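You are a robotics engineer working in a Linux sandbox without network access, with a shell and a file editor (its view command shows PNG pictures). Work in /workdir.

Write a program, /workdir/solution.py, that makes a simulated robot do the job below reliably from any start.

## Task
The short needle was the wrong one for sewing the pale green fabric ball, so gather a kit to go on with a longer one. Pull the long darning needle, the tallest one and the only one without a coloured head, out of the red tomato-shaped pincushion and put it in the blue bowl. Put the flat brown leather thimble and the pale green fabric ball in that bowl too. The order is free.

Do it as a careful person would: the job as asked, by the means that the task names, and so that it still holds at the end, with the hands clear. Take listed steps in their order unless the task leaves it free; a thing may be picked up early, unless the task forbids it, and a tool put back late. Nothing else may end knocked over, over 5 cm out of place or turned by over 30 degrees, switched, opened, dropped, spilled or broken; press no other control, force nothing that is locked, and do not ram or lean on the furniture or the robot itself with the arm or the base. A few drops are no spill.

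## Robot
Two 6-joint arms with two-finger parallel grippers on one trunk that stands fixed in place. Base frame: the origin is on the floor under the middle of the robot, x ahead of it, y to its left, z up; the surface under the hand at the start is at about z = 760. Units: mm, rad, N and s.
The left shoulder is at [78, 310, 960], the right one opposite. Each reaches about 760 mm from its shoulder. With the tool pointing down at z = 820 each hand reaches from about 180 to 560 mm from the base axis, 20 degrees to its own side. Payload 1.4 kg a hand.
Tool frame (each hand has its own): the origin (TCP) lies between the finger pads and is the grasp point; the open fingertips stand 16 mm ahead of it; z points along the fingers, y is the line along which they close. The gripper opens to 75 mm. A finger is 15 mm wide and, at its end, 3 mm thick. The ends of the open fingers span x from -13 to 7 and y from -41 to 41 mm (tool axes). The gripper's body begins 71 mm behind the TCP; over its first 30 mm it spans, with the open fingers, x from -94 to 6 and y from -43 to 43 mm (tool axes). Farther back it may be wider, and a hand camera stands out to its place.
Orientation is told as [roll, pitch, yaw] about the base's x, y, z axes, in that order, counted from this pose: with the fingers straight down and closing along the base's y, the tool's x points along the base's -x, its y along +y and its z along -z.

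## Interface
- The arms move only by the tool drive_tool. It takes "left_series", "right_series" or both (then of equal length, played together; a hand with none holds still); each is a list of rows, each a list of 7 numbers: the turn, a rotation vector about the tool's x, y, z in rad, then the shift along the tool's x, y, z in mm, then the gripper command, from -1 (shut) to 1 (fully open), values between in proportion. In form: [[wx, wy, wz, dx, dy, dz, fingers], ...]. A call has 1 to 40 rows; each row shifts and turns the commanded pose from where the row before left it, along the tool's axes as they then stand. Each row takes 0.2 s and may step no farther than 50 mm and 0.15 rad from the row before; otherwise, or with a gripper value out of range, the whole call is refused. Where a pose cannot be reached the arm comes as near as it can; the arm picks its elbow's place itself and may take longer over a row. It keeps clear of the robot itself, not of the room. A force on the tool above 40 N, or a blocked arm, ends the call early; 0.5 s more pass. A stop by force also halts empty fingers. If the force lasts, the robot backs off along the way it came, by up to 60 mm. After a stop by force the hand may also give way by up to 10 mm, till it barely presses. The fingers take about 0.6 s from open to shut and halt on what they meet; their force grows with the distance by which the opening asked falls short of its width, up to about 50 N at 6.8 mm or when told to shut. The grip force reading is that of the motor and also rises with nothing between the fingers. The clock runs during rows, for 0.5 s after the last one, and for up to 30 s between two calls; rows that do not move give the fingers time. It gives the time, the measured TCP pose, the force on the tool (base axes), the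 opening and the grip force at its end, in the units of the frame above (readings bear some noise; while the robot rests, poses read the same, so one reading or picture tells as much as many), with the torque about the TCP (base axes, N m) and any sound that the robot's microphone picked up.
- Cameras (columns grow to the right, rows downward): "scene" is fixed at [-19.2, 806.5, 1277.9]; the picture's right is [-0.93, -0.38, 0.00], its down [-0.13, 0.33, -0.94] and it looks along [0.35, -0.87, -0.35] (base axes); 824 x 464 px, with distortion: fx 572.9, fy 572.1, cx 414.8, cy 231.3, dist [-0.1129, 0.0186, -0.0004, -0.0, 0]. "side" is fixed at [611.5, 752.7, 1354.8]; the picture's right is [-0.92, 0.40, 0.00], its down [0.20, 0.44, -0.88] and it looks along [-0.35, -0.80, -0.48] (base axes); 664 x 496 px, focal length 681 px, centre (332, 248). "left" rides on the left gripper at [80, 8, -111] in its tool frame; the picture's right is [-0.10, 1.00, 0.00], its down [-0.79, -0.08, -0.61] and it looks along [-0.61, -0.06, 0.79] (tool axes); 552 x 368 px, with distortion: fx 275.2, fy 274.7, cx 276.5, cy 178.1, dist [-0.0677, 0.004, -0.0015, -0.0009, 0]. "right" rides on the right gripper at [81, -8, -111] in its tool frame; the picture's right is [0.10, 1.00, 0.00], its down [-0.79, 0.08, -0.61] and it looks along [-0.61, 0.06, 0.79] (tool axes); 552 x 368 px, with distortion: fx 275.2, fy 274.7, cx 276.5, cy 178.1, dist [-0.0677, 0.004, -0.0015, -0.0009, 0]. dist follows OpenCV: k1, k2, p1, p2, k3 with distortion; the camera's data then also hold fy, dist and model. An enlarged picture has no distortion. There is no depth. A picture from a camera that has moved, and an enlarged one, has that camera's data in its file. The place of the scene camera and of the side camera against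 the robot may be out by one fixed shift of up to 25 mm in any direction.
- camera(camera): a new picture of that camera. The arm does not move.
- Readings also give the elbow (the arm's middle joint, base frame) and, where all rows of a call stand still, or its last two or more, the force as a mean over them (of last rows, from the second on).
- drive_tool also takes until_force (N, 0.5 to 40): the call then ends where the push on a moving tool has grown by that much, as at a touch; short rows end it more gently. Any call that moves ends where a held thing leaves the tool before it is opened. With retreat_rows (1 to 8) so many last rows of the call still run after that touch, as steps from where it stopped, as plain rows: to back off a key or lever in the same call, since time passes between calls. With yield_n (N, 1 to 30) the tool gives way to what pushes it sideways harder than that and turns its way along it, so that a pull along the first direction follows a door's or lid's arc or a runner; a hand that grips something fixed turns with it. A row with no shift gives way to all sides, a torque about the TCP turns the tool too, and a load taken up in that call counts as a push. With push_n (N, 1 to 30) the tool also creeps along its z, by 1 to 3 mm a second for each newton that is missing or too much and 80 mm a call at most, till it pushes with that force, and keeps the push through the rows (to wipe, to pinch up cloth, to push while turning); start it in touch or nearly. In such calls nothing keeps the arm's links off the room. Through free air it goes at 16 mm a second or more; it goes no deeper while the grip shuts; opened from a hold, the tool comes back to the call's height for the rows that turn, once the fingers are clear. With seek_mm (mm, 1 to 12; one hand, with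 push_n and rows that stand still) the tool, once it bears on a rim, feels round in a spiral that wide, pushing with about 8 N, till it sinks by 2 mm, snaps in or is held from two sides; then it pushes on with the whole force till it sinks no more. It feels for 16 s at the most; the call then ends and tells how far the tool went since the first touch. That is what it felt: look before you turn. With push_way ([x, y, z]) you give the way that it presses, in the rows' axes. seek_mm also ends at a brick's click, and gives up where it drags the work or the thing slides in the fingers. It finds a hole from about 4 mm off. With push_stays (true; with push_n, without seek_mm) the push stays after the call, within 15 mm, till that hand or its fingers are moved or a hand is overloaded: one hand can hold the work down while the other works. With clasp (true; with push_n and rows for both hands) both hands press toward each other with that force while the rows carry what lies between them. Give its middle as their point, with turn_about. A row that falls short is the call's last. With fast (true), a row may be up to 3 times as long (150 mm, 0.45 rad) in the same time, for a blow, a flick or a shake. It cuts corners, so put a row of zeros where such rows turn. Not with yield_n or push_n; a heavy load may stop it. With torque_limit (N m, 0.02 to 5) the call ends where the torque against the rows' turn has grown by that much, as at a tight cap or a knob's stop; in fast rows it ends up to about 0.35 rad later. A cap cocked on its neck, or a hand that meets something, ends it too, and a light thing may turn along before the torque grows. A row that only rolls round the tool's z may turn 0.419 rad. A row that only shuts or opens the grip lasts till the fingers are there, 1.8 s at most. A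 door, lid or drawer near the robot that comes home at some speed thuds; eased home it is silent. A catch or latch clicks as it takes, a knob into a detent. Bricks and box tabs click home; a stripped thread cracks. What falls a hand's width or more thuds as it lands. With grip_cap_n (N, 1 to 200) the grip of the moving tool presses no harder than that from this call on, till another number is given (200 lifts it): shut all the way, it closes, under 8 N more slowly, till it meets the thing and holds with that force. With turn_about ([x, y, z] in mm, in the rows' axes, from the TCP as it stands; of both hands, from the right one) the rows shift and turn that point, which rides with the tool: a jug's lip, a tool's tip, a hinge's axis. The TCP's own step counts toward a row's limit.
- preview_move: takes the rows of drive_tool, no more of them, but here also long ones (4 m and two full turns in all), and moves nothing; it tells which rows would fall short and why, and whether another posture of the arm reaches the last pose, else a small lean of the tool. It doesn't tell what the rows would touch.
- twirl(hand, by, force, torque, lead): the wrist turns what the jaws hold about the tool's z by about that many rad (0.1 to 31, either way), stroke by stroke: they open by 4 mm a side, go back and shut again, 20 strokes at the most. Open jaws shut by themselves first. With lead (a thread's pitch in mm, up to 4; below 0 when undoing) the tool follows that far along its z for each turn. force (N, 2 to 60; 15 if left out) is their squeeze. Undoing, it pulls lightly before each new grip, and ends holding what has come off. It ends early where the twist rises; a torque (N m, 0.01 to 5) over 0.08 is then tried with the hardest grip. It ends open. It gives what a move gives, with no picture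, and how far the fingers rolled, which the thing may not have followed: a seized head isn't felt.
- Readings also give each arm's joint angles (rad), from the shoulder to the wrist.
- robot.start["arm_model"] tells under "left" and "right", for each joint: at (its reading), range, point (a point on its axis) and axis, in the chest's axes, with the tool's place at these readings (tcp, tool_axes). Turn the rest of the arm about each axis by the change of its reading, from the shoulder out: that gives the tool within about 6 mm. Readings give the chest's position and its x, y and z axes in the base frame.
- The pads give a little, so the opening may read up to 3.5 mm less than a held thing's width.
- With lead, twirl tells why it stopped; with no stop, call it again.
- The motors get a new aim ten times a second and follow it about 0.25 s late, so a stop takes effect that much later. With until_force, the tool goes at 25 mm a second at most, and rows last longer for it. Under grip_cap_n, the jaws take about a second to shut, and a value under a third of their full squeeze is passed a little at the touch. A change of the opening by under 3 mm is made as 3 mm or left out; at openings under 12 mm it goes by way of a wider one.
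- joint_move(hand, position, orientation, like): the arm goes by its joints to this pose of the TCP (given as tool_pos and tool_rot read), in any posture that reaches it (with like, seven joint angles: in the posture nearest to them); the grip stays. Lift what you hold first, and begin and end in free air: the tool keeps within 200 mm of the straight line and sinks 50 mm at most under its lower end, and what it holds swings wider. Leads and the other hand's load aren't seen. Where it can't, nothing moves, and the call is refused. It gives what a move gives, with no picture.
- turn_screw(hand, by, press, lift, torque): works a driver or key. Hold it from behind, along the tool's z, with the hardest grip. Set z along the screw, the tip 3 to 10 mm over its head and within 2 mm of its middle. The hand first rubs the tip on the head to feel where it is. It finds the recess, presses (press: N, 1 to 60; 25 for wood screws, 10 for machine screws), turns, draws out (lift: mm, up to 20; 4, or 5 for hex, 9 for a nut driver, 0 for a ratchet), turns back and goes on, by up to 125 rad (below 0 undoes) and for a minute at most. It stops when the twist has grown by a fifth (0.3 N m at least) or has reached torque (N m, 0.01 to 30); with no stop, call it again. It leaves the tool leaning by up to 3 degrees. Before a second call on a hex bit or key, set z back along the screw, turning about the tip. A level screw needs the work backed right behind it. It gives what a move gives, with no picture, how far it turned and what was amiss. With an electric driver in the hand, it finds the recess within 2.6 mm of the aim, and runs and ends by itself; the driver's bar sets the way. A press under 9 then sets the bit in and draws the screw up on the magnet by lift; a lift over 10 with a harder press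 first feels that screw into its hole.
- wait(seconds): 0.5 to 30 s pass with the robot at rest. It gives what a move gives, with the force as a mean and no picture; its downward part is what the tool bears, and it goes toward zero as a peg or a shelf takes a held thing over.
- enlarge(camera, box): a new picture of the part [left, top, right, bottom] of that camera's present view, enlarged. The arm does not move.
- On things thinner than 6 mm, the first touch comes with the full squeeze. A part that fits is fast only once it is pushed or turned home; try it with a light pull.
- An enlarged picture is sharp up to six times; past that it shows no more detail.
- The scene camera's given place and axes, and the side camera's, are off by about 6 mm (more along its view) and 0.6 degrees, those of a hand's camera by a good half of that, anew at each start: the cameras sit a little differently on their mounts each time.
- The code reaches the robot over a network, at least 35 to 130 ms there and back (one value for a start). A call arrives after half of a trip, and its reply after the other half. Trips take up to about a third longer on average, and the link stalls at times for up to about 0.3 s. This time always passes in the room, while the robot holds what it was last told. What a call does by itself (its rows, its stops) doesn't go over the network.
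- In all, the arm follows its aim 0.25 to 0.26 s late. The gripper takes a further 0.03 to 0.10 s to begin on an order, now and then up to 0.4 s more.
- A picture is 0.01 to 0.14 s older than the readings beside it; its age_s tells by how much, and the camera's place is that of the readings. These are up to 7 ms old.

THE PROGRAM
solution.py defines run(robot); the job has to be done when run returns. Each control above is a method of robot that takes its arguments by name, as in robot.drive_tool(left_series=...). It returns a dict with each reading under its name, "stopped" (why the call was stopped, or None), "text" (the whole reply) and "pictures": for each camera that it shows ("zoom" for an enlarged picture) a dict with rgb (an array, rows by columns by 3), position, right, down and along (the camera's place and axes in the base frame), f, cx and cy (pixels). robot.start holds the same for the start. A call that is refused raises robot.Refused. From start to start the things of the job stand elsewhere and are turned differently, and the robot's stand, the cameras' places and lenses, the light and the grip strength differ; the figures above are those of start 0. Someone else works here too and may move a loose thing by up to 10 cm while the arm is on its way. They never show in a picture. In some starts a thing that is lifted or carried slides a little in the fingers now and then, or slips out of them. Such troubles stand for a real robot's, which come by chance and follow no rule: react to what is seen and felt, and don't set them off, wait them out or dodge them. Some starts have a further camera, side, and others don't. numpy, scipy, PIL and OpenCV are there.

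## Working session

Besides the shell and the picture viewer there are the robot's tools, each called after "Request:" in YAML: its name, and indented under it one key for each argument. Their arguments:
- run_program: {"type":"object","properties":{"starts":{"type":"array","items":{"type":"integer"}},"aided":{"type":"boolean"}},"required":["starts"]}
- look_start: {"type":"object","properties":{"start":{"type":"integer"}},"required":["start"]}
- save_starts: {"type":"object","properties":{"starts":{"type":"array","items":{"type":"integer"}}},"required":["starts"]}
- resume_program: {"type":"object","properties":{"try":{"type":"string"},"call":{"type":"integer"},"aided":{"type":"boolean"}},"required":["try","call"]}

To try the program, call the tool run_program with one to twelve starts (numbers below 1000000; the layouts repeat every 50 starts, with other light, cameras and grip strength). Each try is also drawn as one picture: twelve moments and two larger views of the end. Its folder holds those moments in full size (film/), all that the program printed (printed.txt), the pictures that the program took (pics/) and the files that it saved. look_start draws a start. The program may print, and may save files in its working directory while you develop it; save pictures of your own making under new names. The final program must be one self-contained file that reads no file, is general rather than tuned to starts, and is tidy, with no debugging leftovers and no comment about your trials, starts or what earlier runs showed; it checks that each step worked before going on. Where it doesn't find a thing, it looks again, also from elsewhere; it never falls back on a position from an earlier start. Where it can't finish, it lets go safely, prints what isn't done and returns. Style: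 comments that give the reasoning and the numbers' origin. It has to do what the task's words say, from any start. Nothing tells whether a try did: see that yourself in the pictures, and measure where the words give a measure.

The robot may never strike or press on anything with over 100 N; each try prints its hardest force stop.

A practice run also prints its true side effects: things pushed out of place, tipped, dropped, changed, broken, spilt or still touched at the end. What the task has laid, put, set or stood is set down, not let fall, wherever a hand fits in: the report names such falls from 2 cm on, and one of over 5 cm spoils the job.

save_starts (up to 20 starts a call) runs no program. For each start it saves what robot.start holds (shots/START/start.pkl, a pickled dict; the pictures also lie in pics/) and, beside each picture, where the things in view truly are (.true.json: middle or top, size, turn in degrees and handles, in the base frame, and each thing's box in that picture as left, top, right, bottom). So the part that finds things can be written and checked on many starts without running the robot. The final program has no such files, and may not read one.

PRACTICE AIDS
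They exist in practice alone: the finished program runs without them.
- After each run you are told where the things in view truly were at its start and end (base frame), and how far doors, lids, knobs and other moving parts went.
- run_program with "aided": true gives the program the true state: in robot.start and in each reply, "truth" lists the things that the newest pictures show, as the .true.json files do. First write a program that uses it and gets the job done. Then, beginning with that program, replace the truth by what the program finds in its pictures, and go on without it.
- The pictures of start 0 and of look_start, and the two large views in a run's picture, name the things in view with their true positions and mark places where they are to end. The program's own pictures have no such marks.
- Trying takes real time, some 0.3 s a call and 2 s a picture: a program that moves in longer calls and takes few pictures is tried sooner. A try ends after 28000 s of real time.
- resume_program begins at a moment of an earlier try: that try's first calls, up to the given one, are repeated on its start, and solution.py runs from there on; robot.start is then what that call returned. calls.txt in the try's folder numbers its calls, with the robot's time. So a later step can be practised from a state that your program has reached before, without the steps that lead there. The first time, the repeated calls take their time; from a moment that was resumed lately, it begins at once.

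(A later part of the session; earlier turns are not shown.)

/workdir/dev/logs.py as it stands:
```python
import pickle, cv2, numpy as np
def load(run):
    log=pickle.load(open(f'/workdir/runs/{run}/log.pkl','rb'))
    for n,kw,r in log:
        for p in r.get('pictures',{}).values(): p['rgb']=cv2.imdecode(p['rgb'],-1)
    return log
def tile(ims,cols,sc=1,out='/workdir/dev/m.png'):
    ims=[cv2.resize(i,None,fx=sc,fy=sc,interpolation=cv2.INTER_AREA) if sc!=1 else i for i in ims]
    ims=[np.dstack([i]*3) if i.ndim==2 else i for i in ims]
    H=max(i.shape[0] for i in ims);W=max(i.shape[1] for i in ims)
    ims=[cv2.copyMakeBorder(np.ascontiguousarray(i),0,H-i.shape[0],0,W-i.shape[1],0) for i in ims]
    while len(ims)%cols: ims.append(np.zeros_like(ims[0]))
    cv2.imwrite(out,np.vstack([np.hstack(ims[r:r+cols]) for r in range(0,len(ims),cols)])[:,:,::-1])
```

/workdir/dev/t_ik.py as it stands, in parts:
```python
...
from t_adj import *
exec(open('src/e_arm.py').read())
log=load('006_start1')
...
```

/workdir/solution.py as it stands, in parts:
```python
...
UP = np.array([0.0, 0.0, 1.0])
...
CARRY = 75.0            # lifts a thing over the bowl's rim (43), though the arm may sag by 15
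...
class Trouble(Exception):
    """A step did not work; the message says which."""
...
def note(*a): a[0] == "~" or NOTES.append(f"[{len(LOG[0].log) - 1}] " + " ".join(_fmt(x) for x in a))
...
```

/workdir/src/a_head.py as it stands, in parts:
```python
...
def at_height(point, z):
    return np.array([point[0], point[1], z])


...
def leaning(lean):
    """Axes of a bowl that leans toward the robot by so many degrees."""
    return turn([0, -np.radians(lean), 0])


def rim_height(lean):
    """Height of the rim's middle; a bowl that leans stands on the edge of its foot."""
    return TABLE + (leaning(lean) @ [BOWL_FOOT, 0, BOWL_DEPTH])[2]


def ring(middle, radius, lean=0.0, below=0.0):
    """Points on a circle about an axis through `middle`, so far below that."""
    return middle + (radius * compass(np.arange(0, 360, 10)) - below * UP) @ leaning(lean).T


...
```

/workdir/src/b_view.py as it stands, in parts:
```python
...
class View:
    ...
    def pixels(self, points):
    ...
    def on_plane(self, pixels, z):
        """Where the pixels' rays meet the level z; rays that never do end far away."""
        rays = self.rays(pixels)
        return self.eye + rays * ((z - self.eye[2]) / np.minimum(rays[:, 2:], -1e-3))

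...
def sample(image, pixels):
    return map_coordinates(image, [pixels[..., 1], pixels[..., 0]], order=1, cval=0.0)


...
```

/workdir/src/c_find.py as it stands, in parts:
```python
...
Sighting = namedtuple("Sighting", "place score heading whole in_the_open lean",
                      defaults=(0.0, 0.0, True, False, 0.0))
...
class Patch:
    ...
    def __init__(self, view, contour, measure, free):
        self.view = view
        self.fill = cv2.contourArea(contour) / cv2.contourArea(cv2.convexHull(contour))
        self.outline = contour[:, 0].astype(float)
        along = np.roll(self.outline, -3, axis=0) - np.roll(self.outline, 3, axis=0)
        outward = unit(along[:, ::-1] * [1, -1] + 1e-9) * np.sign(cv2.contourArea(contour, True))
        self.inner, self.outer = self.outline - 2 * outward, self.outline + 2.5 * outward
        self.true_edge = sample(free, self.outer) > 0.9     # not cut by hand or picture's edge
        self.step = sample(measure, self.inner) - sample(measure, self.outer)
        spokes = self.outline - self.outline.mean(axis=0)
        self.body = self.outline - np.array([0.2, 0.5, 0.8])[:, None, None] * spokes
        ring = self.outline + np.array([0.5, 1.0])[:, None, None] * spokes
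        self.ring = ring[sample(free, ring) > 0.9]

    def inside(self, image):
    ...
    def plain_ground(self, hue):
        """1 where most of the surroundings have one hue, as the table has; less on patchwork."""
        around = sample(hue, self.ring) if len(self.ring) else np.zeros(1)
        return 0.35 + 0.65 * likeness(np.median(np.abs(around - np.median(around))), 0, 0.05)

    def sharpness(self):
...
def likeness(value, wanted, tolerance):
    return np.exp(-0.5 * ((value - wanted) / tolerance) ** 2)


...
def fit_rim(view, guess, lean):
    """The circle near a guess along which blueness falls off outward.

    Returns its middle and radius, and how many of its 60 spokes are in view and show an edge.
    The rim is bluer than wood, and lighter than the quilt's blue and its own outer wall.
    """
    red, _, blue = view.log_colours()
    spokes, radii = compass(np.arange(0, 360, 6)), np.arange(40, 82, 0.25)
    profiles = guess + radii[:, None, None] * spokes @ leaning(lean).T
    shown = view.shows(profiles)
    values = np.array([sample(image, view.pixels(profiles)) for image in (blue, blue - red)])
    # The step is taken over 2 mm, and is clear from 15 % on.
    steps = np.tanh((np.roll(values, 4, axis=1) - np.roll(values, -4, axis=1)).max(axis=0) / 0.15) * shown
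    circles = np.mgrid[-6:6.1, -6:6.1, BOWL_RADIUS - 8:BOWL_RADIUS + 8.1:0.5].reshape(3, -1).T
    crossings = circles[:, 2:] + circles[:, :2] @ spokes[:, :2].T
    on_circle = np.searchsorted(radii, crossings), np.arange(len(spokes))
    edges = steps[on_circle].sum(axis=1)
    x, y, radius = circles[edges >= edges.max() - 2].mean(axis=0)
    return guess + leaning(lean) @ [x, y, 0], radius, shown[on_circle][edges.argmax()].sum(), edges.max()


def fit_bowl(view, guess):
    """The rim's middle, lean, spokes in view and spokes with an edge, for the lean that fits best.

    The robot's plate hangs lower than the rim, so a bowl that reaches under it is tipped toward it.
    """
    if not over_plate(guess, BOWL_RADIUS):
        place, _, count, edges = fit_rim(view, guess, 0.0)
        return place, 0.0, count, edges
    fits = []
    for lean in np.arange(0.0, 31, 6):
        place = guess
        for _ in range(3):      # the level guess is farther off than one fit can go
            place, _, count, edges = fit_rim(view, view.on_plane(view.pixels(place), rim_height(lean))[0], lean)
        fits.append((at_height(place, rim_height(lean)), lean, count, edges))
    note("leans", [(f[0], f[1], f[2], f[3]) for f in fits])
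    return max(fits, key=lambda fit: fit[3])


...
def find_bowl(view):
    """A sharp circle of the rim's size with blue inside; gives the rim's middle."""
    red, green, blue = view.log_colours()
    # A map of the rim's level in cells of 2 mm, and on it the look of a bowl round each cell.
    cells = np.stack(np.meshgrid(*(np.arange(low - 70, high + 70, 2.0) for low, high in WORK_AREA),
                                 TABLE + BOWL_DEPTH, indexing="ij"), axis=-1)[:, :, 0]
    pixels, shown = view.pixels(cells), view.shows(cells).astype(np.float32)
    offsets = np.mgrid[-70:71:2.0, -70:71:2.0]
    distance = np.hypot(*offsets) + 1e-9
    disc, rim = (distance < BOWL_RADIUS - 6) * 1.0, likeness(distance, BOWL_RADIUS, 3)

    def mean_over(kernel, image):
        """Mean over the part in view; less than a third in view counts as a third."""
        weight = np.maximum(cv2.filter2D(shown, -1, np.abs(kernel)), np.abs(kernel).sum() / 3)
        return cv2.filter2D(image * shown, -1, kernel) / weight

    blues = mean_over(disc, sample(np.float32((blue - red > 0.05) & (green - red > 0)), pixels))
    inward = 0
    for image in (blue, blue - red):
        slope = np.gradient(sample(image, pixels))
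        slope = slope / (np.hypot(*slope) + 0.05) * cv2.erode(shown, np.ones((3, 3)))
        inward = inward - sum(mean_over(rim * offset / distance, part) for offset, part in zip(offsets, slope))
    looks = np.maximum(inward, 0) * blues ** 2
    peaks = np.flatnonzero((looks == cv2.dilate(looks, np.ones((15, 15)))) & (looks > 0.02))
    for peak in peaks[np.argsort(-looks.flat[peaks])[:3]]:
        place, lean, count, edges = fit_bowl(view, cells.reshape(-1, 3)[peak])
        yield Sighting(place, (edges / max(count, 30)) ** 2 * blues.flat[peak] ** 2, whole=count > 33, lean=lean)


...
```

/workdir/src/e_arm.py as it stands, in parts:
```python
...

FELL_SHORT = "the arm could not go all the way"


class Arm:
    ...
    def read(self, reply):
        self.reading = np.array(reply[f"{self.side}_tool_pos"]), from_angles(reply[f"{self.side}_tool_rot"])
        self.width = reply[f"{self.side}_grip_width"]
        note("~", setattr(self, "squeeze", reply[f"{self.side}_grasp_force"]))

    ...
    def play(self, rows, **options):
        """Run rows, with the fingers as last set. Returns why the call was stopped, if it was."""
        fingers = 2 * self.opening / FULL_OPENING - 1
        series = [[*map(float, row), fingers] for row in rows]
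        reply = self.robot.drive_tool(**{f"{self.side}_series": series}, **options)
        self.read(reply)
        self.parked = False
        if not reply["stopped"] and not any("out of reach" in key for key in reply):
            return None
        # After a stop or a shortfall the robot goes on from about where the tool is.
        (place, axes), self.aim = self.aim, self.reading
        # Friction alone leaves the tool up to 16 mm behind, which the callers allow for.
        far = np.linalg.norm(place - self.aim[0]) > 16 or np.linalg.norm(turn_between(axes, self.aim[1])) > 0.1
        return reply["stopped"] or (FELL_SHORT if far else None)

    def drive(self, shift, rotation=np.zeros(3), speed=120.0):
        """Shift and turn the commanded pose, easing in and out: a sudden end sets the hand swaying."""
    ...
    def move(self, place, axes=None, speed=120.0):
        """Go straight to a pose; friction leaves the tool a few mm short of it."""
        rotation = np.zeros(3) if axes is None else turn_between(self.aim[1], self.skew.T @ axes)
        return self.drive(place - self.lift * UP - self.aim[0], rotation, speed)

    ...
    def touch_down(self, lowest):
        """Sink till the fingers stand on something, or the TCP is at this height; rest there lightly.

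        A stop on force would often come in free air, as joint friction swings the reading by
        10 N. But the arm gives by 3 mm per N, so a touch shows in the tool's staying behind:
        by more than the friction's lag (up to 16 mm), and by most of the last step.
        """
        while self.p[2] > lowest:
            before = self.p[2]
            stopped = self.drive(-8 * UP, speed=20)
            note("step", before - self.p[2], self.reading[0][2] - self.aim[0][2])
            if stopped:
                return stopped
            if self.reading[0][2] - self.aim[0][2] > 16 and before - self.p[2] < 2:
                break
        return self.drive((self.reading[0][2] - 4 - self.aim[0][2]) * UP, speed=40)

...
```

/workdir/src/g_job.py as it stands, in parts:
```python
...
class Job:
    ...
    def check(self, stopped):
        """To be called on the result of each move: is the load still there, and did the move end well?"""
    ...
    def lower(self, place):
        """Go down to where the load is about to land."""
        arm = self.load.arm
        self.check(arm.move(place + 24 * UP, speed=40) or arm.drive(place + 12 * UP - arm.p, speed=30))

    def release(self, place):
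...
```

```bash
cd /workdir; cat dev/pics.py; ls runs/049_start45/pics | tr '\n' ' '; cat dev/tail.py; cat dev/tilep.py
```

```text
import sys; sys.path.insert(0,'dev')
from logs import *
# pics.py cols scale run:i,j,k run:all ...
ims=[]
for a in sys.argv[3:]:
    run,w=a.split(':'); log=load(run)
    want=None if w=='all' else range(*map(int,w.split('-'))) if '-' in w else [int(x) for x in w.split(',')]
    for i,(n,k,r) in enumerate(log):
        if i and r['pictures'] and (want is None or i in want):
            im=np.ascontiguousarray(list(r['pictures'].values())[0]['rgb']); cv2.putText(im,run.split('start')[1]+':'+str(i),(5,360),0,0.9,(255,255,0),2); ims.append(im)
tile(ims,int(sys.argv[1]),float(sys.argv[2]))
000_left.json 000_left.png 000_right.json 000_right.png 000_scene.json 000_scene.png 000_side.json 000_side.png 012_left.json 012_left.png 016_left.json 016_left.png 019_left.json 019_left.png 024_right.json 024_right.png 028_right.json 028_right.png 031_right.json 031_right.png 035_right.json 035_right.png 038_right.json 038_right.png 042_right.json 042_right.png 047_left.json 047_left.png 051_left.json 051_left.png 054_left.json 054_left.png 058_left.json 058_left.png 063_right.json 063_right.png 066_right.json 066_right.png 070_right.json 070_right.png 073_right.json 073_right.png 077_right.json 077_right.png 081_right.json 081_right.png 086_left.json 086_left.png 091_right.json 091_right.png 095_right.json 095_right.png 098_right.json 098_right.png 103_left.json 103_left.png 107_left.json 107_left.png 110_left.json 110_left.png 115_right.json 115_right.png 119_right.json 119_right.png 122_right.json 122_right.png 126_right.json 126_right.png 129_right.json 129_right.png 132_right.json 132_right.png 137_left.json 137_left.png 144_zoom.json 144_zoom.png 147_zoom.json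 147_zoom.png 150_zoom.json 150_zoom.png 155_zoom.json 155_zoom.png 162_zoom.json 162_zoom.png 165_left.json 165_left.png 169_left.json 169_left.png 173_left.json 173_left.png 178_zoom.json 178_zoom.png 186_left.json 186_left.png 189_left.json 189_left.png 191_zoom.json 191_zoom.png 195_left.json 195_left.png 199_left.json 199_left.png 203_left.json 203_left.png 216_left.json 216_left.png 221_left.json 221_left.png 236_left.json 236_left.png 239_left.json 239_left.png 244_left.json 244_left.png 251_left.json 251_left.png 253_left.json 253_left.png 256_left.json 256_left.png 261_left.json 261_left.png 265_left.json 265_left.png 277_left.json 277_left.png 280_left.json 280_left.png 284_left.json 284_left.png 291_left.json 291_left.png 293_left.json 293_left.png 

# ---- dev only
import pickle, time, traceback
np.set_printoptions(suppress=True, precision=1, linewidth=220)
NOTES = []
def _fmt(a):
    if isinstance(a, (float, np.floating)): return f"{a:.2f}"
    if isinstance(a, (list, tuple)): return "(" + " ".join(_fmt(x) for x in a) + ")"
    return str(a)
def note(*a): a[0] == "~" or NOTES.append(f"[{len(LOG[0].log) - 1}] " + " ".join(_fmt(x) for x in a))
LOG = []
class Logged:
    def __init__(s, robot): s._r = robot; s.start = robot.start; s.Refused = robot.Refused; s.log = [('start', {}, s.pack(robot.start))]
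    def pack(s, r):
        r = dict(r); r['pictures'] = {k: {**v, 'rgb': cv2.imencode('.png', v['rgb'])[1]} for k, v in r.get('pictures', {}).items()}; return r
    def __getattr__(s, n):
        def f(**kw):
            r = getattr(s._r, n)(**kw); s.log.append((n, kw, s.pack(r)))
            if r.get('stopped') or any('out of reach' in k for k in r): note('!!', (r.get('stopped') or '')[:75], [k for k in r if 'out of reach' in k])
            ex = [k for k in r if 'sound' in k or 'hear' in k]
            if ex: note('sound', [r[k] for k in ex])
            return r
        return f
_run, _View = run, View
VIEWS = []
class View(_View):
    def __init__(s, picture, arm):
        super().__init__(picture, arm)
        if picture is not arm.first_picture: VIEWS.append((len(LOG[0].log) - 1, {k: v for k, v in s.__dict__.items() if k != 'rgb'}))
def run(robot):
    LOG[:] = [Logged(robot)]; NOTES.clear(); VIEWS.clear()
    try: _run(LOG[0])
    except Exception:
        print(traceback.format_exc()[-700:]); raise
    finally:
        pickle.dump(LOG[0].log, open('log.pkl', 'wb')); pickle.dump(VIEWS, open('views.pkl', 'wb')); open('notes.txt', 'w').write("\n".join(NOTES) + "\n")
import sys, cv2, numpy as np
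cols, scale, run = int(sys.argv[1]), float(sys.argv[2]), sys.argv[3]
ims=[]
for n in sys.argv[4:]:
    im=cv2.imread(f'{run}/pics/{n}.png'); im=cv2.resize(im,(int(552*scale),int(368*scale)),interpolation=cv2.INTER_CUBIC)
    cv2.putText(im,n,(5,im.shape[0]-8),0,0.6,(0,255,255),2); ims.append(im)
while len(ims)%cols: ims.append(ims[0]*0)
cv2.imwrite('dev/m.png',np.vstack([np.hstack(ims[i:i+cols]) for i in range(0,len(ims),cols)]))
```

```bash
cd /workdir; python3 dev/pics.py 2 1.4 049_start45:67,71,139,142,146,157
```

```text
(no output)
```

View /workdir/dev/m.png

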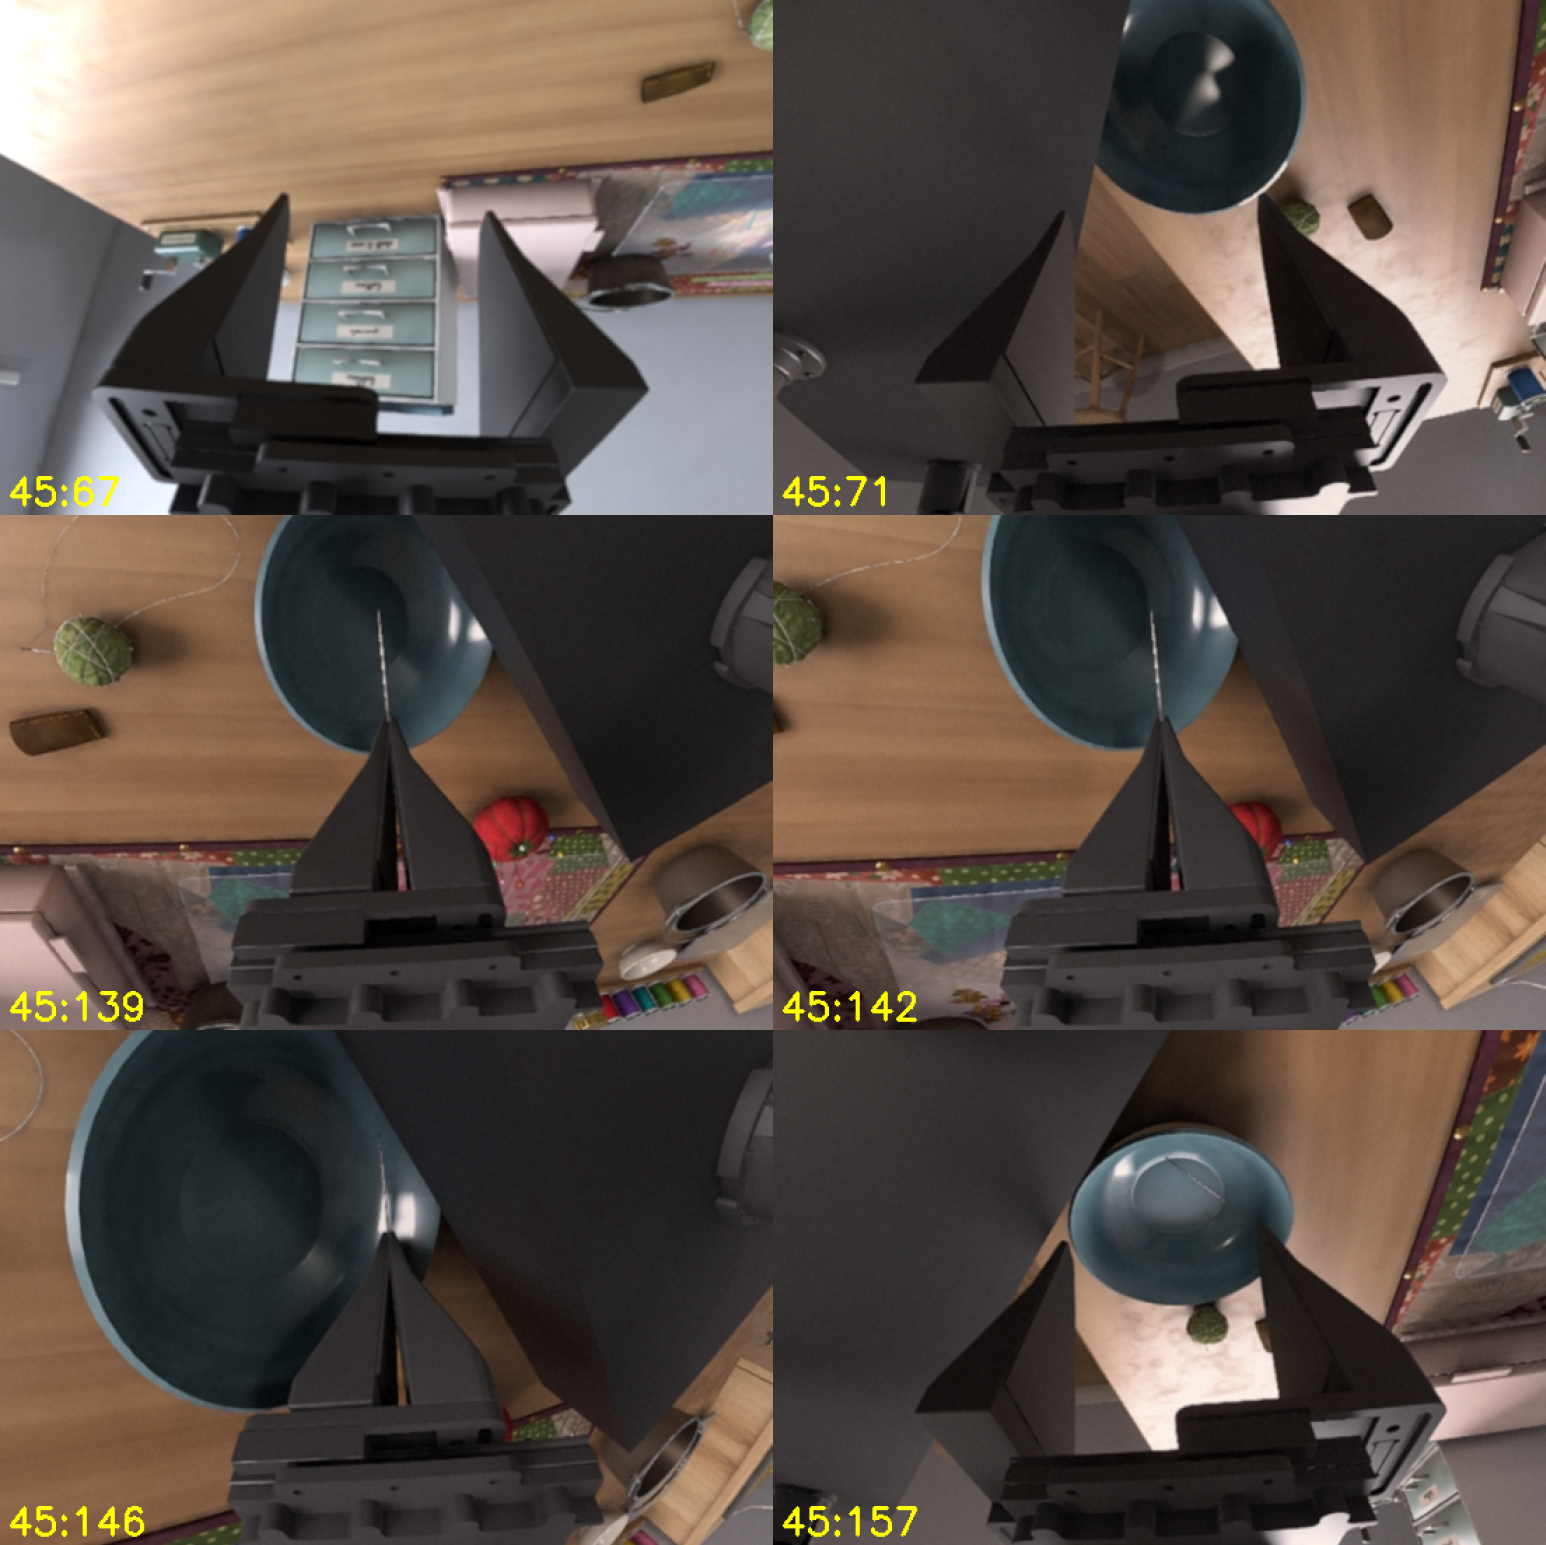

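```bash
cd /workdir; python3 - <<'E'
import re
p='src/c_find.py'; s=open(p).read()
s=s.replace('''    Returns its middle and radius, and how many of its 60 spokes are in view and show an edge.
''','''    Returns its middle and radius, how many of its 60 spokes are in view, and the share of them
    that show an edge (less than half the rim in view counts as half).
''')
s=s.replace('''    return guess + leaning(lean) @ [x, y, 0], radius, shown[on_circle][edges.argmax()].sum(), edges.max()
''','''    count = shown[on_circle][edges.argmax()].sum()
    return guess + leaning(lean) @ [x, y, 0], radius, count, edges.max() / max(count, 30)
''')
s=s.replace('''"""The rim's middle, lean, spokes in view and spokes with an edge, for the lean that fits best.''','''"""The rim's middle, lean, spokes in view and their share with an edge, for the lean that fits best.''')
s=s.replace('''        place, _, count, edges = fit_rim(view, guess, 0.0)
        return place, 0.0, count, edges
''','''        place, _, count, share = fit_rim(view, guess, 0.0)
        return place, 0.0, count, share
''')
s=s.replace('''            place, _, count, edges = fit_rim(view, view.on_plane(view.pixels(place), rim_height(lean))[0], lean)
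        fits.append((at_height(place, rim_height(lean)), lean, count, edges))
''','''            place, _, count, share = fit_rim(view, view.on_plane(view.pixels(place), rim_height(lean))[0], lean)
        fits.append((at_height(place, rim_height(lean)), lean, count, share))
''')
s=s.replace('''        place, lean, count, edges = fit_bowl(view, cells.reshape(-1, 3)[peak])
        yield Sighting(place, (edges / max(count, 30)) ** 2 * blues.flat[peak] ** 2, whole=count > 33, lean=lean)
''','''        place, lean, count, share = fit_bowl(view, cells.reshape(-1, 3)[peak])
        yield Sighting(place, (share * blues.flat[peak]) ** 2, whole=count > 33, lean=lean)
''')
s=s.replace('''        ring = self.outline + np.array([0.5, 1.0])[:, None, None] * spokes
        self.ring = ring[sample(free, ring) > 0.9]
''','''        around = self.outline + np.array([0.5, 1.0])[:, None, None] * spokes
        self.around = around[sample(free, around) > 0.9]
''')
s=s.replace('''        around = sample(hue, self.ring) if len(self.ring) else np.zeros(1)
        return 0.35 + 0.65 * likeness(np.median(np.abs(around - np.median(around))), 0, 0.05)
''','''        hues = sample(hue, self.around) if len(self.around) else np.zeros(1)
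        return 0.35 + 0.65 * likeness(np.median(np.abs(hues - np.median(hues))), 0, 0.05)
''')
open(p,'w').write(s)
E
grep -h "^\[.*\] down " runs/0[34]*/notes.txt | awk '{print}' | sed 's/\[ */[/g' | python3 -c "
import sys,re,numpy as np
d={}
for l in sys.stdin:
    m=re.search(r'down (\w+) \[([^\]]*)\]',l); d.setdefault(m[1],[]).append([float(x) for x in m[2].split()])
for k,v in d.items():
    v=np.array(v); n=np.linalg.norm(v,axis=1); print(k,len(v),np.percentile(n,[50,90,99]).round(1),np.sort(n)[-6:].round(1))
"; cat dev/logs.py; sed -n 1,40p dev/ttruth.py
```

```text
needle 39 [ 1.6  2.3 32.2] [ 2.2  2.3  2.3  2.7  2.9 50.2]
thimble 37 [2.  6.4 9.3] [5.8 6.3 6.5 7.2 8.4 9.7]
ball 50 [ 2.8  7.2 14.3] [ 7.   8.5  8.7  9.9 13.9 14.6]
import pickle, cv2, numpy as np
def load(run):
    log=pickle.load(open(f'/workdir/runs/{run}/log.pkl','rb'))
    for n,kw,r in log:
        for p in r.get('pictures',{}).values(): p['rgb']=cv2.imdecode(p['rgb'],-1)
    return log
def tile(ims,cols,sc=1,out='/workdir/dev/m.png'):
    ims=[cv2.resize(i,None,fx=sc,fy=sc,interpolation=cv2.INTER_AREA) if sc!=1 else i for i in ims]
    ims=[np.dstack([i]*3) if i.ndim==2 else i for i in ims]
    H=max(i.shape[0] for i in ims);W=max(i.shape[1] for i in ims)
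    ims=[cv2.copyMakeBorder(np.ascontiguousarray(i),0,H-i.shape[0],0,W-i.shape[1],0) for i in ims]
    while len(ims)%cols: ims.append(np.zeros_like(ims[0]))
    cv2.imwrite(out,np.vstack([np.hstack(ims[r:r+cols]) for r in range(0,len(ims),cols)])[:,:,::-1])
import sys,pickle,numpy as np
log=pickle.load(open(f'/workdir/runs/{sys.argv[1]}/log.pkl','rb'))
for i in range(int(sys.argv[2]),min(len(log),int(sys.argv[3])+1)):
    n,k,r=log[i]; t=[t for t in r.get('truth',[]) if 'leather' in t['name']]
    if n=='drive_tool': print(i,len(k.get('right_series',[])),r.get('right_tool_pos'),r.get('right_grip_width'),r.get('right_grasp_force'),t and (t[0]['centre'],t[0]['yaw'],t[0].get('tilt'),t[0].get('foot_top_z')),(r['stopped'] or '')[:40])
```

```bash
cd /workdir; python3 - <<'E'
p='src/g_job.py'; s=open(p).read()
s=s.replace('''        self.check(arm.move(place + 24 * UP, speed=40) or arm.drive(place + 12 * UP - arm.p, speed=30))
''','''        self.check(arm.move(place + 24 * UP, speed=40))
        note("lag", np.linalg.norm(arm.p - place - 24 * UP))
        if np.linalg.norm(arm.p - place - 24 * UP) > LAG + 6:
            self.check(arm.move(place + CARRY * UP, speed=50))
            raise Trouble("the hand has come down on something")
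        self.check(arm.drive(place + 12 * UP - arm.p, speed=30))
''')
open(p,'w').write(s)
p='src/e_arm.py'; s=open(p).read()
s=s.replace('''FELL_SHORT = "the arm could not go all the way"
''','''FELL_SHORT = "the arm could not go all the way"
LAG = 16.0      # joint friction alone leaves the tool up to this far behind its command
''')
s=s.replace('''        # Friction alone leaves the tool up to 16 mm behind, which the callers allow for.
        far = np.linalg.norm(place - self.aim[0]) > 16 or''','''        far = np.linalg.norm(place - self.aim[0]) > LAG or''')
s=s.replace("by more than the friction's lag (up to 16 mm), and","by more than the friction's lag, and")
s=s.replace("self.aim[0][2] > 16 and","self.aim[0][2] > LAG and")
open(p,'w').write(s)
E
cat dev/build.sh; dev/build.sh dev; python3 -c "import ast;ast.parse(open('/workdir/solution.py').read())"
```

```text
#!/bin/bash
# build.sh dev|final
cd /workdir
if [ "$1" = final ]; then cat src/[a-z]_*.py | grep -v '^ *note(' > solution.py; else cat src/[a-z]_*.py dev/tail.py > solution.py; fi
python3 -c "import ast;ast.parse(open('solution.py').read())" && wc -l solution.py
1620 solution.py
```

Request:
run_program:
  starts: [45,95,145]
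  aided: true

```text
start 45: the program ran to its end; ended at 759 s after 475 calls; force stops 0; side effects: pot was pushed out of place; long darning needle was let fall 3 cm into its place; picture: runs/050_start45/film.png
truly, at the start (base frame, mm): scrap bowl middle [204.0, 221.0, 793.0], turned 68.0 degrees; leather thimble middle [392.0, 153.0, 766.0], turned 149.0 degrees; fabric ball middle [325.0, 141.0, 775.0], turned -45.0 degrees; glass-headed pin middle [240.0, 420.0, 802.0], turned 126.0 degrees; glass-headed pin middle [221.0, 419.0, 804.0], turned 75.0 degrees; glass-headed pin middle [247.0, 438.0, 804.0], turned 178.0 degrees; pincushion middle [227.0, 439.0, 782.0], turned 135.0 degrees; glass-headed pin middle [242.0, 456.0, 802.0], turned -131.0 degrees; stray fabric scrap middle [455.0, 441.0, 766.0], its own corners [[440.0, 448.0, 766.0], [456.0, 431.0, 766.0], [465.0, 439.0, 766.0], [458.0, 448.0, 766.0]], 100% lying open; frosted craft mat middle [413.0, 555.0, 765.0], turned -45.0 degrees; fabric scrap middle [535.0, 427.0, 766.0], its own corners [[529.0, 429.0, 766.0], [534.0, 420.0, 766.0], [541.0, 423.0, 766.0], [534.0, 435.0, 767.0]], 100% lying open; stray fabric scrap middle [448.0, 556.0, 766.0], its own corners [[437.0, 552.0, 766.0], [439.0, 545.0, 766.0], [465.0, 564.0, 766.0], [451.0, 563.0, 766.0]], 100% lying open; fabric scrap middle [544.0, 440.0, 766.0], its own corners [[534.0, 437.0, 767.0], [538.0, 429.0, 766.0], [553.0, 442.0, 766.0], [551.0, 452.0, 766.0]], 100% lying open; fabric scrap middle [540.0, 467.0, 766.0], its own corners [[529.0, 474.0, 766.0], [544.0, 457.0, 766.0], [547.0, 460.0, 766.0], [540.0, 479.0, 767.0]], 100% lying open; thread spool middle [451.0, 619.0, 791.0], turned 179.0 degrees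; small aluminium pot middle [620.0, 471.0, 796.0], turned -40.0 degrees
truly, at the end (base frame, mm): long darning needle middle [679.0, 604.0, 765.0], turned -173.0 degrees; scrap bowl middle [207.0, 221.0, 792.0], turned 67.0 degrees; leather thimble middle [429.0, 15.0, 766.0], turned 50.0 degrees; fabric ball middle [415.0, -88.0, 775.0], turned 35.0 degrees; pincushion middle [226.0, 438.0, 782.0], turned 137.0 degrees; stray fabric scrap middle [455.0, 441.0, 766.0], its own corners [[441.0, 448.0, 766.0], [456.0, 431.0, 766.0], [465.0, 439.0, 766.0], [458.0, 448.0, 766.0]], 100% lying open; frosted craft mat middle [413.0, 555.0, 765.0], turned -45.0 degrees; stray fabric scrap middle [448.0, 556.0, 766.0], its own corners [[437.0, 552.0, 766.0], [439.0, 545.0, 766.0], [465.0, 564.0, 766.0], [451.0, 563.0, 766.0]], 100% lying open; fabric scrap middle [535.0, 427.0, 766.0], its own corners [[529.0, 429.0, 766.0], [535.0, 420.0, 766.0], [541.0, 423.0, 766.0], [534.0, 435.0, 767.0]], 100% lying open; thread spool middle [451.0, 619.0, 791.0], turned 179.0 degrees; fabric scrap middle [535.0, 452.0, 766.0], its own corners [[530.0, 450.0, 766.0], [534.0, 446.0, 766.0], [541.0, 453.0, 766.0], [533.0, 460.0, 766.0]], 100% lying open; stray fabric scrap middle [512.0, 525.0, 766.0], its own corners [[507.0, 521.0, 766.0], [515.0, 520.0, 766.0], [517.0, 527.0, 767.0], [508.0, 532.0, 766.0]], 100% lying open; fabric scrap middle [541.0, 448.0, 766.0], its own corners [[531.0, 445.0, 766.0], [536.0, 435.0, 766.0], [553.0, 451.0, 766.0], [545.0, 460.0, 766.0]], 100% lying open; fabric scrap middle [534.0, 482.0, 766.0], its own corners [[528.0, 485.0, 766.0], [532.0, 475.0, 766.0], [541.0, 478.0, 766.0], [537.0, 491.0, 766.0]], 100% lying open; fabric scrap middle [540.0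, 467.0, 766.0], its own corners [[529.0, 474.0, 766.0], [544.0, 457.0, 766.0], [547.0, 460.0, 766.0], [540.0, 479.0, 767.0]], 100% lying open; stray fabric scrap middle [515.0, 532.0, 766.0], its own corners [[508.0, 531.0, 766.0], [517.0, 526.0, 766.0], [521.0, 533.0, 766.0], [512.0, 538.0, 766.0]], 100% lying open
truly, parts that move: sewing box lid turns from 0 (shut) to 93 (open) degrees: -0 at the start, -0 to -0 on the way, -0 at the end; bail of the small aluminium pot turns from 0 (shut) to 165 (open) degrees: -0 at the start, -0 to -0 on the way, -0 at the end; top drawer of the notions chest slides from 0 (shut) to 140 (open) mm: 0 at the start, 0 to 0 on the way, 0 at the end; bail of the pot of finished beads turns from 0 (shut) to 165 (open) degrees: -0 at the start, -0 to -0 on the way, -0 at the end; second drawer of the notions chest slides from 0 (shut) to 140 (open) mm: 0 at the start, 0 to 0 on the way, 0 at the end; third drawer of the notions chest slides from 0 (shut) to 140 (open) mm: 0 at the start, 0 to 0 on the way, 0 at the end; bottom drawer of the notions chest slides from 0 (shut) to 140 (open) mm: 0 at the start, 0 to 0 on the way, 0 at the end; lid of the recipe box turns from 0 (shut) to 110 (open) degrees: -0 at the start, -0 to -0 on the way, -0 at the end
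thimble, attempt 1: the bowl is nowhere to be seen
thimble, attempt 2: the bowl is nowhere to be seen
ball, attempt 1: the bowl is nowhere to be seen
ball, attempt 2: the bowl is nowhere to be seen
thimble, attempt 1: the bowl is nowhere to be seen
thimble, attempt 2: the bowl is nowhere to be seen
ball, attempt 1: the bowl is nowhere to be seen
ball, attempt 2: the bowl is nowhere to be seen
Not in the bowl: thimble, ball.

start 95: the program ran to its end; ended at 382 s after 268 calls; force stops 0; side effects: none; picture: runs/050_start95/film.png
truly, at the start (base frame, mm): scrap bowl middle [204.0, 221.0, 793.0], turned 68.0 degrees; leather thimble middle [392.0, 153.0, 766.0], turned 149.0 degrees; fabric ball middle [325.0, 141.0, 775.0], turned -45.0 degrees; glass-headed pin middle [240.0, 420.0, 802.0], turned 126.0 degrees; glass-headed pin middle [247.0, 438.0, 804.0], turned 178.0 degrees; pincushion middle [227.0, 439.0, 782.0], turned 135.0 degrees; stray fabric scrap middle [455.0, 441.0, 766.0], its own corners [[440.0, 448.0, 766.0], [456.0, 431.0, 766.0], [465.0, 439.0, 766.0], [458.0, 448.0, 766.0]], 100% lying open; frosted craft mat middle [413.0, 555.0, 765.0], turned -45.0 degrees; stray fabric scrap middle [448.0, 556.0, 766.0], its own corners [[437.0, 552.0, 766.0], [439.0, 545.0, 766.0], [465.0, 564.0, 766.0], [451.0, 563.0, 766.0]], 100% lying open; fabric scrap middle [544.0, 440.0, 766.0], its own corners [[534.0, 437.0, 767.0], [538.0, 429.0, 766.0], [553.0, 442.0, 766.0], [551.0, 452.0, 766.0]], 100% lying open; fabric scrap middle [541.0, 448.0, 766.0], its own corners [[531.0, 445.0, 766.0], [536.0, 435.0, 766.0], [552.0, 451.0, 766.0], [545.0, 460.0, 766.0]], 100% lying open; fabric scrap middle [540.0, 467.0, 766.0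], its own corners [[529.0, 474.0, 766.0], [544.0, 457.0, 766.0], [547.0, 460.0, 766.0], [540.0, 479.0, 767.0]], 100% lying open; stray fabric scrap middle [512.0, 525.0, 766.0], its own corners [[506.0, 521.0, 766.0], [515.0, 520.0, 766.0], [517.0, 527.0, 767.0], [508.0, 532.0, 766.0]], 100% lying open; stray fabric scrap middle [515.0, 532.0, 766.0], its own corners [[508.0, 531.0, 766.0], [517.0, 526.0, 766.0], [521.0, 533.0, 766.0], [512.0, 538.0, 766.0]], 100% lying open; stray fabric scrap middle [508.0, 550.0, 766.0], its own corners [[498.0, 547.0, 766.0], [498.0, 547.0, 766.0], [521.0, 548.0, 766.0], [503.0, 557.0, 766.0]], 100% lying open; thread spool middle [451.0, 619.0, 791.0], turned 179.0 degrees
truly, at the end (base frame, mm): long darning needle middle [188.0, 212.0, 773.0], turned -84.0 degrees; scrap bowl middle [209.0, 221.0, 791.0], turned 66.0 degrees; leather thimble middle [196.0, 218.0, 781.0], turned -169.0 degrees; fabric ball middle [176.0, 232.0, 788.0], turned -3.0 degrees; pincushion middle [223.0, 439.0, 782.0], turned 141.0 degrees; stray fabric scrap middle [455.0, 441.0, 766.0], its own corners [[440.0, 448.0, 766.0], [456.0, 431.0, 766.0], [465.0, 439.0, 766.0], [458.0, 448.0, 766.0]], 100% lying open; frosted craft mat middle [413.0, 555.0, 765.0], turned -45.0 degrees; stray fabric scrap middle [448.0, 556.0, 766.0], its own corners [[437.0, 552.0, 766.0], [439.0, 545.0, 766.0], [465.0, 564.0, 766.0], [451.0, 563.0, 766.0]], 100% lying open; fabric scrap middle [523.0, 470.0, 766.0], its own corners [[515.0, 473.0, 766.0], [523.0, 464.0, 766.0], [529.0, 472.0, 766.0], [529.0, 472.0, 766.0]], 100% lying open; fabric scrap middle [535.0, 427.0, 766.0], its own corners [[529.0, 429.0, 766.0], [534.0, 420.0, 766.0], [541.0, 423.0, 766.0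], [534.0, 435.0, 767.0]], 100% lying open; thread spool middle [451.0, 619.0, 791.0], turned 179.0 degrees; fabric scrap middle [535.0, 452.0, 766.0], its own corners [[530.0, 450.0, 766.0], [534.0, 446.0, 766.0], [541.0, 453.0, 766.0], [533.0, 460.0, 766.0]], 100% lying open; stray fabric scrap middle [512.0, 525.0, 766.0], its own corners [[506.0, 521.0, 766.0], [515.0, 520.0, 766.0], [517.0, 527.0, 767.0], [508.0, 532.0, 766.0]], 100% lying open; fabric scrap middle [541.0, 448.0, 766.0], its own corners [[531.0, 445.0, 766.0], [536.0, 435.0, 766.0], [552.0, 451.0, 766.0], [545.0, 460.0, 766.0]], 100% lying open; fabric scrap middle [544.0, 440.0, 766.0], its own corners [[534.0, 437.0, 767.0], [538.0, 429.0, 766.0], [553.0, 442.0, 766.0], [551.0, 452.0, 766.0]], 100% lying open; fabric scrap middle [540.0, 467.0, 766.0], its own corners [[529.0, 474.0, 766.0], [544.0, 457.0, 766.0], [547.0, 460.0, 766.0], [540.0, 479.0, 767.0]], 100% lying open
truly, parts that move: sewing box lid turns from 0 (shut) to 93 (open) degrees: -0 at the start, -0 to -0 on the way, -0 at the end; bail of the small aluminium pot turns from 0 (shut) to 165 (open) degrees: -0 at the start, -0 to -0 on the way, -0 at the end; bail of the pot of finished beads turns from 0 (shut) to 165 (open) degrees: -0 at the start, -0 to -0 on the way, -0 at the end; second drawer of the notions chest slides from 0 (shut) to 140 (open) mm: 0 at the start, 0 to 0 on the way, 0 at the end; top drawer of the notions chest slides from 0 (shut) to 140 (open) mm: 0 at the start, 0 to 0 on the way, 0 at the end; third drawer of the notions chest slides from 0 (shut) to 140 (open) mm: 0 at the start, 0 to 0 on the way, 0 at the end; bottom drawer of the notions chest slides from 0 (shut) to 140 (open) mm: 0 at the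 start, 0 to 0 on the way, 0 at the end
All three things are in the bowl.

start 145: the program ran to its end; ended at 425 s after 302 calls; force stops 0; side effects: thimble was dropped, not set down; leather thimble was let fall 6 cm into its place; picture: runs/050_start145/film.png
truly, at the start (base frame, mm): scrap bowl middle [204.0, 221.0, 793.0], turned 68.0 degrees; leather thimble middle [392.0, 153.0, 766.0], turned 149.0 degrees; fabric ball middle [325.0, 141.0, 775.0], turned -45.0 degrees; glass-headed pin middle [240.0, 420.0, 802.0], turned 126.0 degrees; glass-headed pin middle [247.0, 438.0, 804.0], turned 178.0 degrees; pincushion middle [227.0, 439.0, 782.0], turned 135.0 degrees; stray fabric scrap middle [455.0, 441.0, 766.0], its own corners [[440.0, 448.0, 766.0], [456.0, 431.0, 766.0], [465.0, 439.0, 766.0], [458.0, 448.0, 766.0]], 100% lying open; frosted craft mat middle [413.0, 555.0, 765.0], turned -45.0 degrees; fabric scrap middle [535.0, 427.0, 766.0], its own corners [[529.0, 429.0, 766.0], [534.0, 420.0, 766.0], [541.0, 423.0, 766.0], [534.0, 435.0, 767.0]], 100% lying open; stray fabric scrap middle [448.0, 556.0, 766.0], its own corners [[437.0, 552.0, 766.0], [439.0, 545.0, 766.0], [465.0, 564.0, 766.0], [451.0, 563.0, 766.0]], 100% lying open; fabric scrap middle [544.0, 440.0, 766.0], its own corners [[534.0, 437.0, 767.0], [538.0, 429.0, 766.0], [553.0, 442.0, 766.0], [551.0, 452.0, 766.0]], 100% lying open; fabric scrap middle [541.0, 448.0, 766.0], its own corners [[531.0, 445.0, 766.0], [536.0, 435.0, 766.0], [552.0, 451.0, 766.0], [545.0, 460.0, 766.0]], 100% lying open; fabric scrap middle [540.0, 467.0, 766.0], its own corners [[529.0, 474.0, 766.0], [544.0, 457.0, 766.0], [547.0, 460.0, 766.0], [540.0, 479.0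, 767.0]], 100% lying open; stray fabric scrap middle [512.0, 525.0, 766.0], its own corners [[506.0, 521.0, 766.0], [515.0, 520.0, 766.0], [517.0, 527.0, 767.0], [508.0, 532.0, 766.0]], 100% lying open; stray fabric scrap middle [508.0, 550.0, 766.0], its own corners [[498.0, 547.0, 766.0], [498.0, 547.0, 766.0], [521.0, 548.0, 766.0], [503.0, 557.0, 766.0]], 100% lying open; stray fabric scrap middle [521.0, 541.0, 766.0], its own corners [[513.0, 542.0, 766.0], [521.0, 538.0, 766.0], [532.0, 536.0, 766.0], [520.0, 549.0, 766.0]], 100% lying open
truly, at the end (base frame, mm): long darning needle middle [182.0, 219.0, 772.0], turned -108.0 degrees; scrap bowl middle [208.0, 220.0, 791.0], turned 66.0 degrees; leather thimble middle [199.0, 193.0, 789.0], turned -176.0 degrees; fabric ball middle [190.0, 218.0, 786.0], turned -54.0 degrees; pincushion middle [223.0, 439.0, 782.0], turned 139.0 degrees; stray fabric scrap middle [455.0, 441.0, 766.0], its own corners [[440.0, 448.0, 766.0], [456.0, 431.0, 766.0], [465.0, 439.0, 766.0], [458.0, 448.0, 766.0]], 100% lying open; frosted craft mat middle [413.0, 555.0, 765.0], turned -45.0 degrees; stray fabric scrap middle [448.0, 556.0, 766.0], its own corners [[437.0, 552.0, 766.0], [439.0, 545.0, 766.0], [465.0, 564.0, 766.0], [451.0, 563.0, 766.0]], 100% lying open; thread spool middle [451.0, 619.0, 791.0], turned 179.0 degrees; fabric scrap middle [535.0, 427.0, 766.0], its own corners [[529.0, 429.0, 766.0], [534.0, 420.0, 766.0], [541.0, 423.0, 766.0], [534.0, 435.0, 767.0]], 100% lying open; stray fabric scrap middle [512.0, 525.0, 766.0], its own corners [[506.0, 521.0, 766.0], [515.0, 520.0, 766.0], [517.0, 527.0, 767.0], [508.0, 532.0, 766.0]], 100% lying open; stray fabric scrap middle [508.0, 550.0, 766.0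], its own corners [[498.0, 547.0, 766.0], [498.0, 547.0, 766.0], [521.0, 548.0, 766.0], [503.0, 557.0, 766.0]], 100% lying open; stray fabric scrap middle [521.0, 541.0, 766.0], its own corners [[513.0, 542.0, 766.0], [521.0, 538.0, 766.0], [532.0, 536.0, 766.0], [520.0, 549.0, 766.0]], 100% lying open; small aluminium pot middle [620.0, 471.0, 796.0], turned -40.0 degrees; finished fabric bead middle [74.0, 711.0, 777.0], turned -45.0 degrees; pot of finished beads middle [81.0, 739.0, 790.0], turned 55.0 degrees
truly, parts that move: sewing box lid turns from 0 (shut) to 93 (open) degrees: -0 at the start, -0 to -0 on the way, -0 at the end; bail of the small aluminium pot turns from 0 (shut) to 165 (open) degrees: -0 at the start, -0 to -0 on the way, -0 at the end; second drawer of the notions chest slides from 0 (shut) to 140 (open) mm: 0 at the start, 0 to 0 on the way, 0 at the end; third drawer of the notions chest slides from 0 (shut) to 140 (open) mm: 0 at the start, 0 to 0 on the way, 0 at the end; top drawer of the notions chest slides from 0 (shut) to 140 (open) mm: 0 at the start, 0 to 0 on the way, 0 at the end; bottom drawer of the notions chest slides from 0 (shut) to 140 (open) mm: 0 at the start, 0 to 0 on the way, 0 at the end
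thimble, attempt 1: the arm could not go all the way
thimble, attempt 2: the arm could not go all the way
thimble, attempt 3: the arm could not go all the way
thimble, attempt 4: the arm could not go all the way
thimble, attempt 5: the arm could not go all the way
thimble, attempt 6: the arm could not go all the way
laying down the thimble: the thimble is not in the fingers
thimble, attempt 1: the thimble is not in the fingers
All three things are in the bowl.
```

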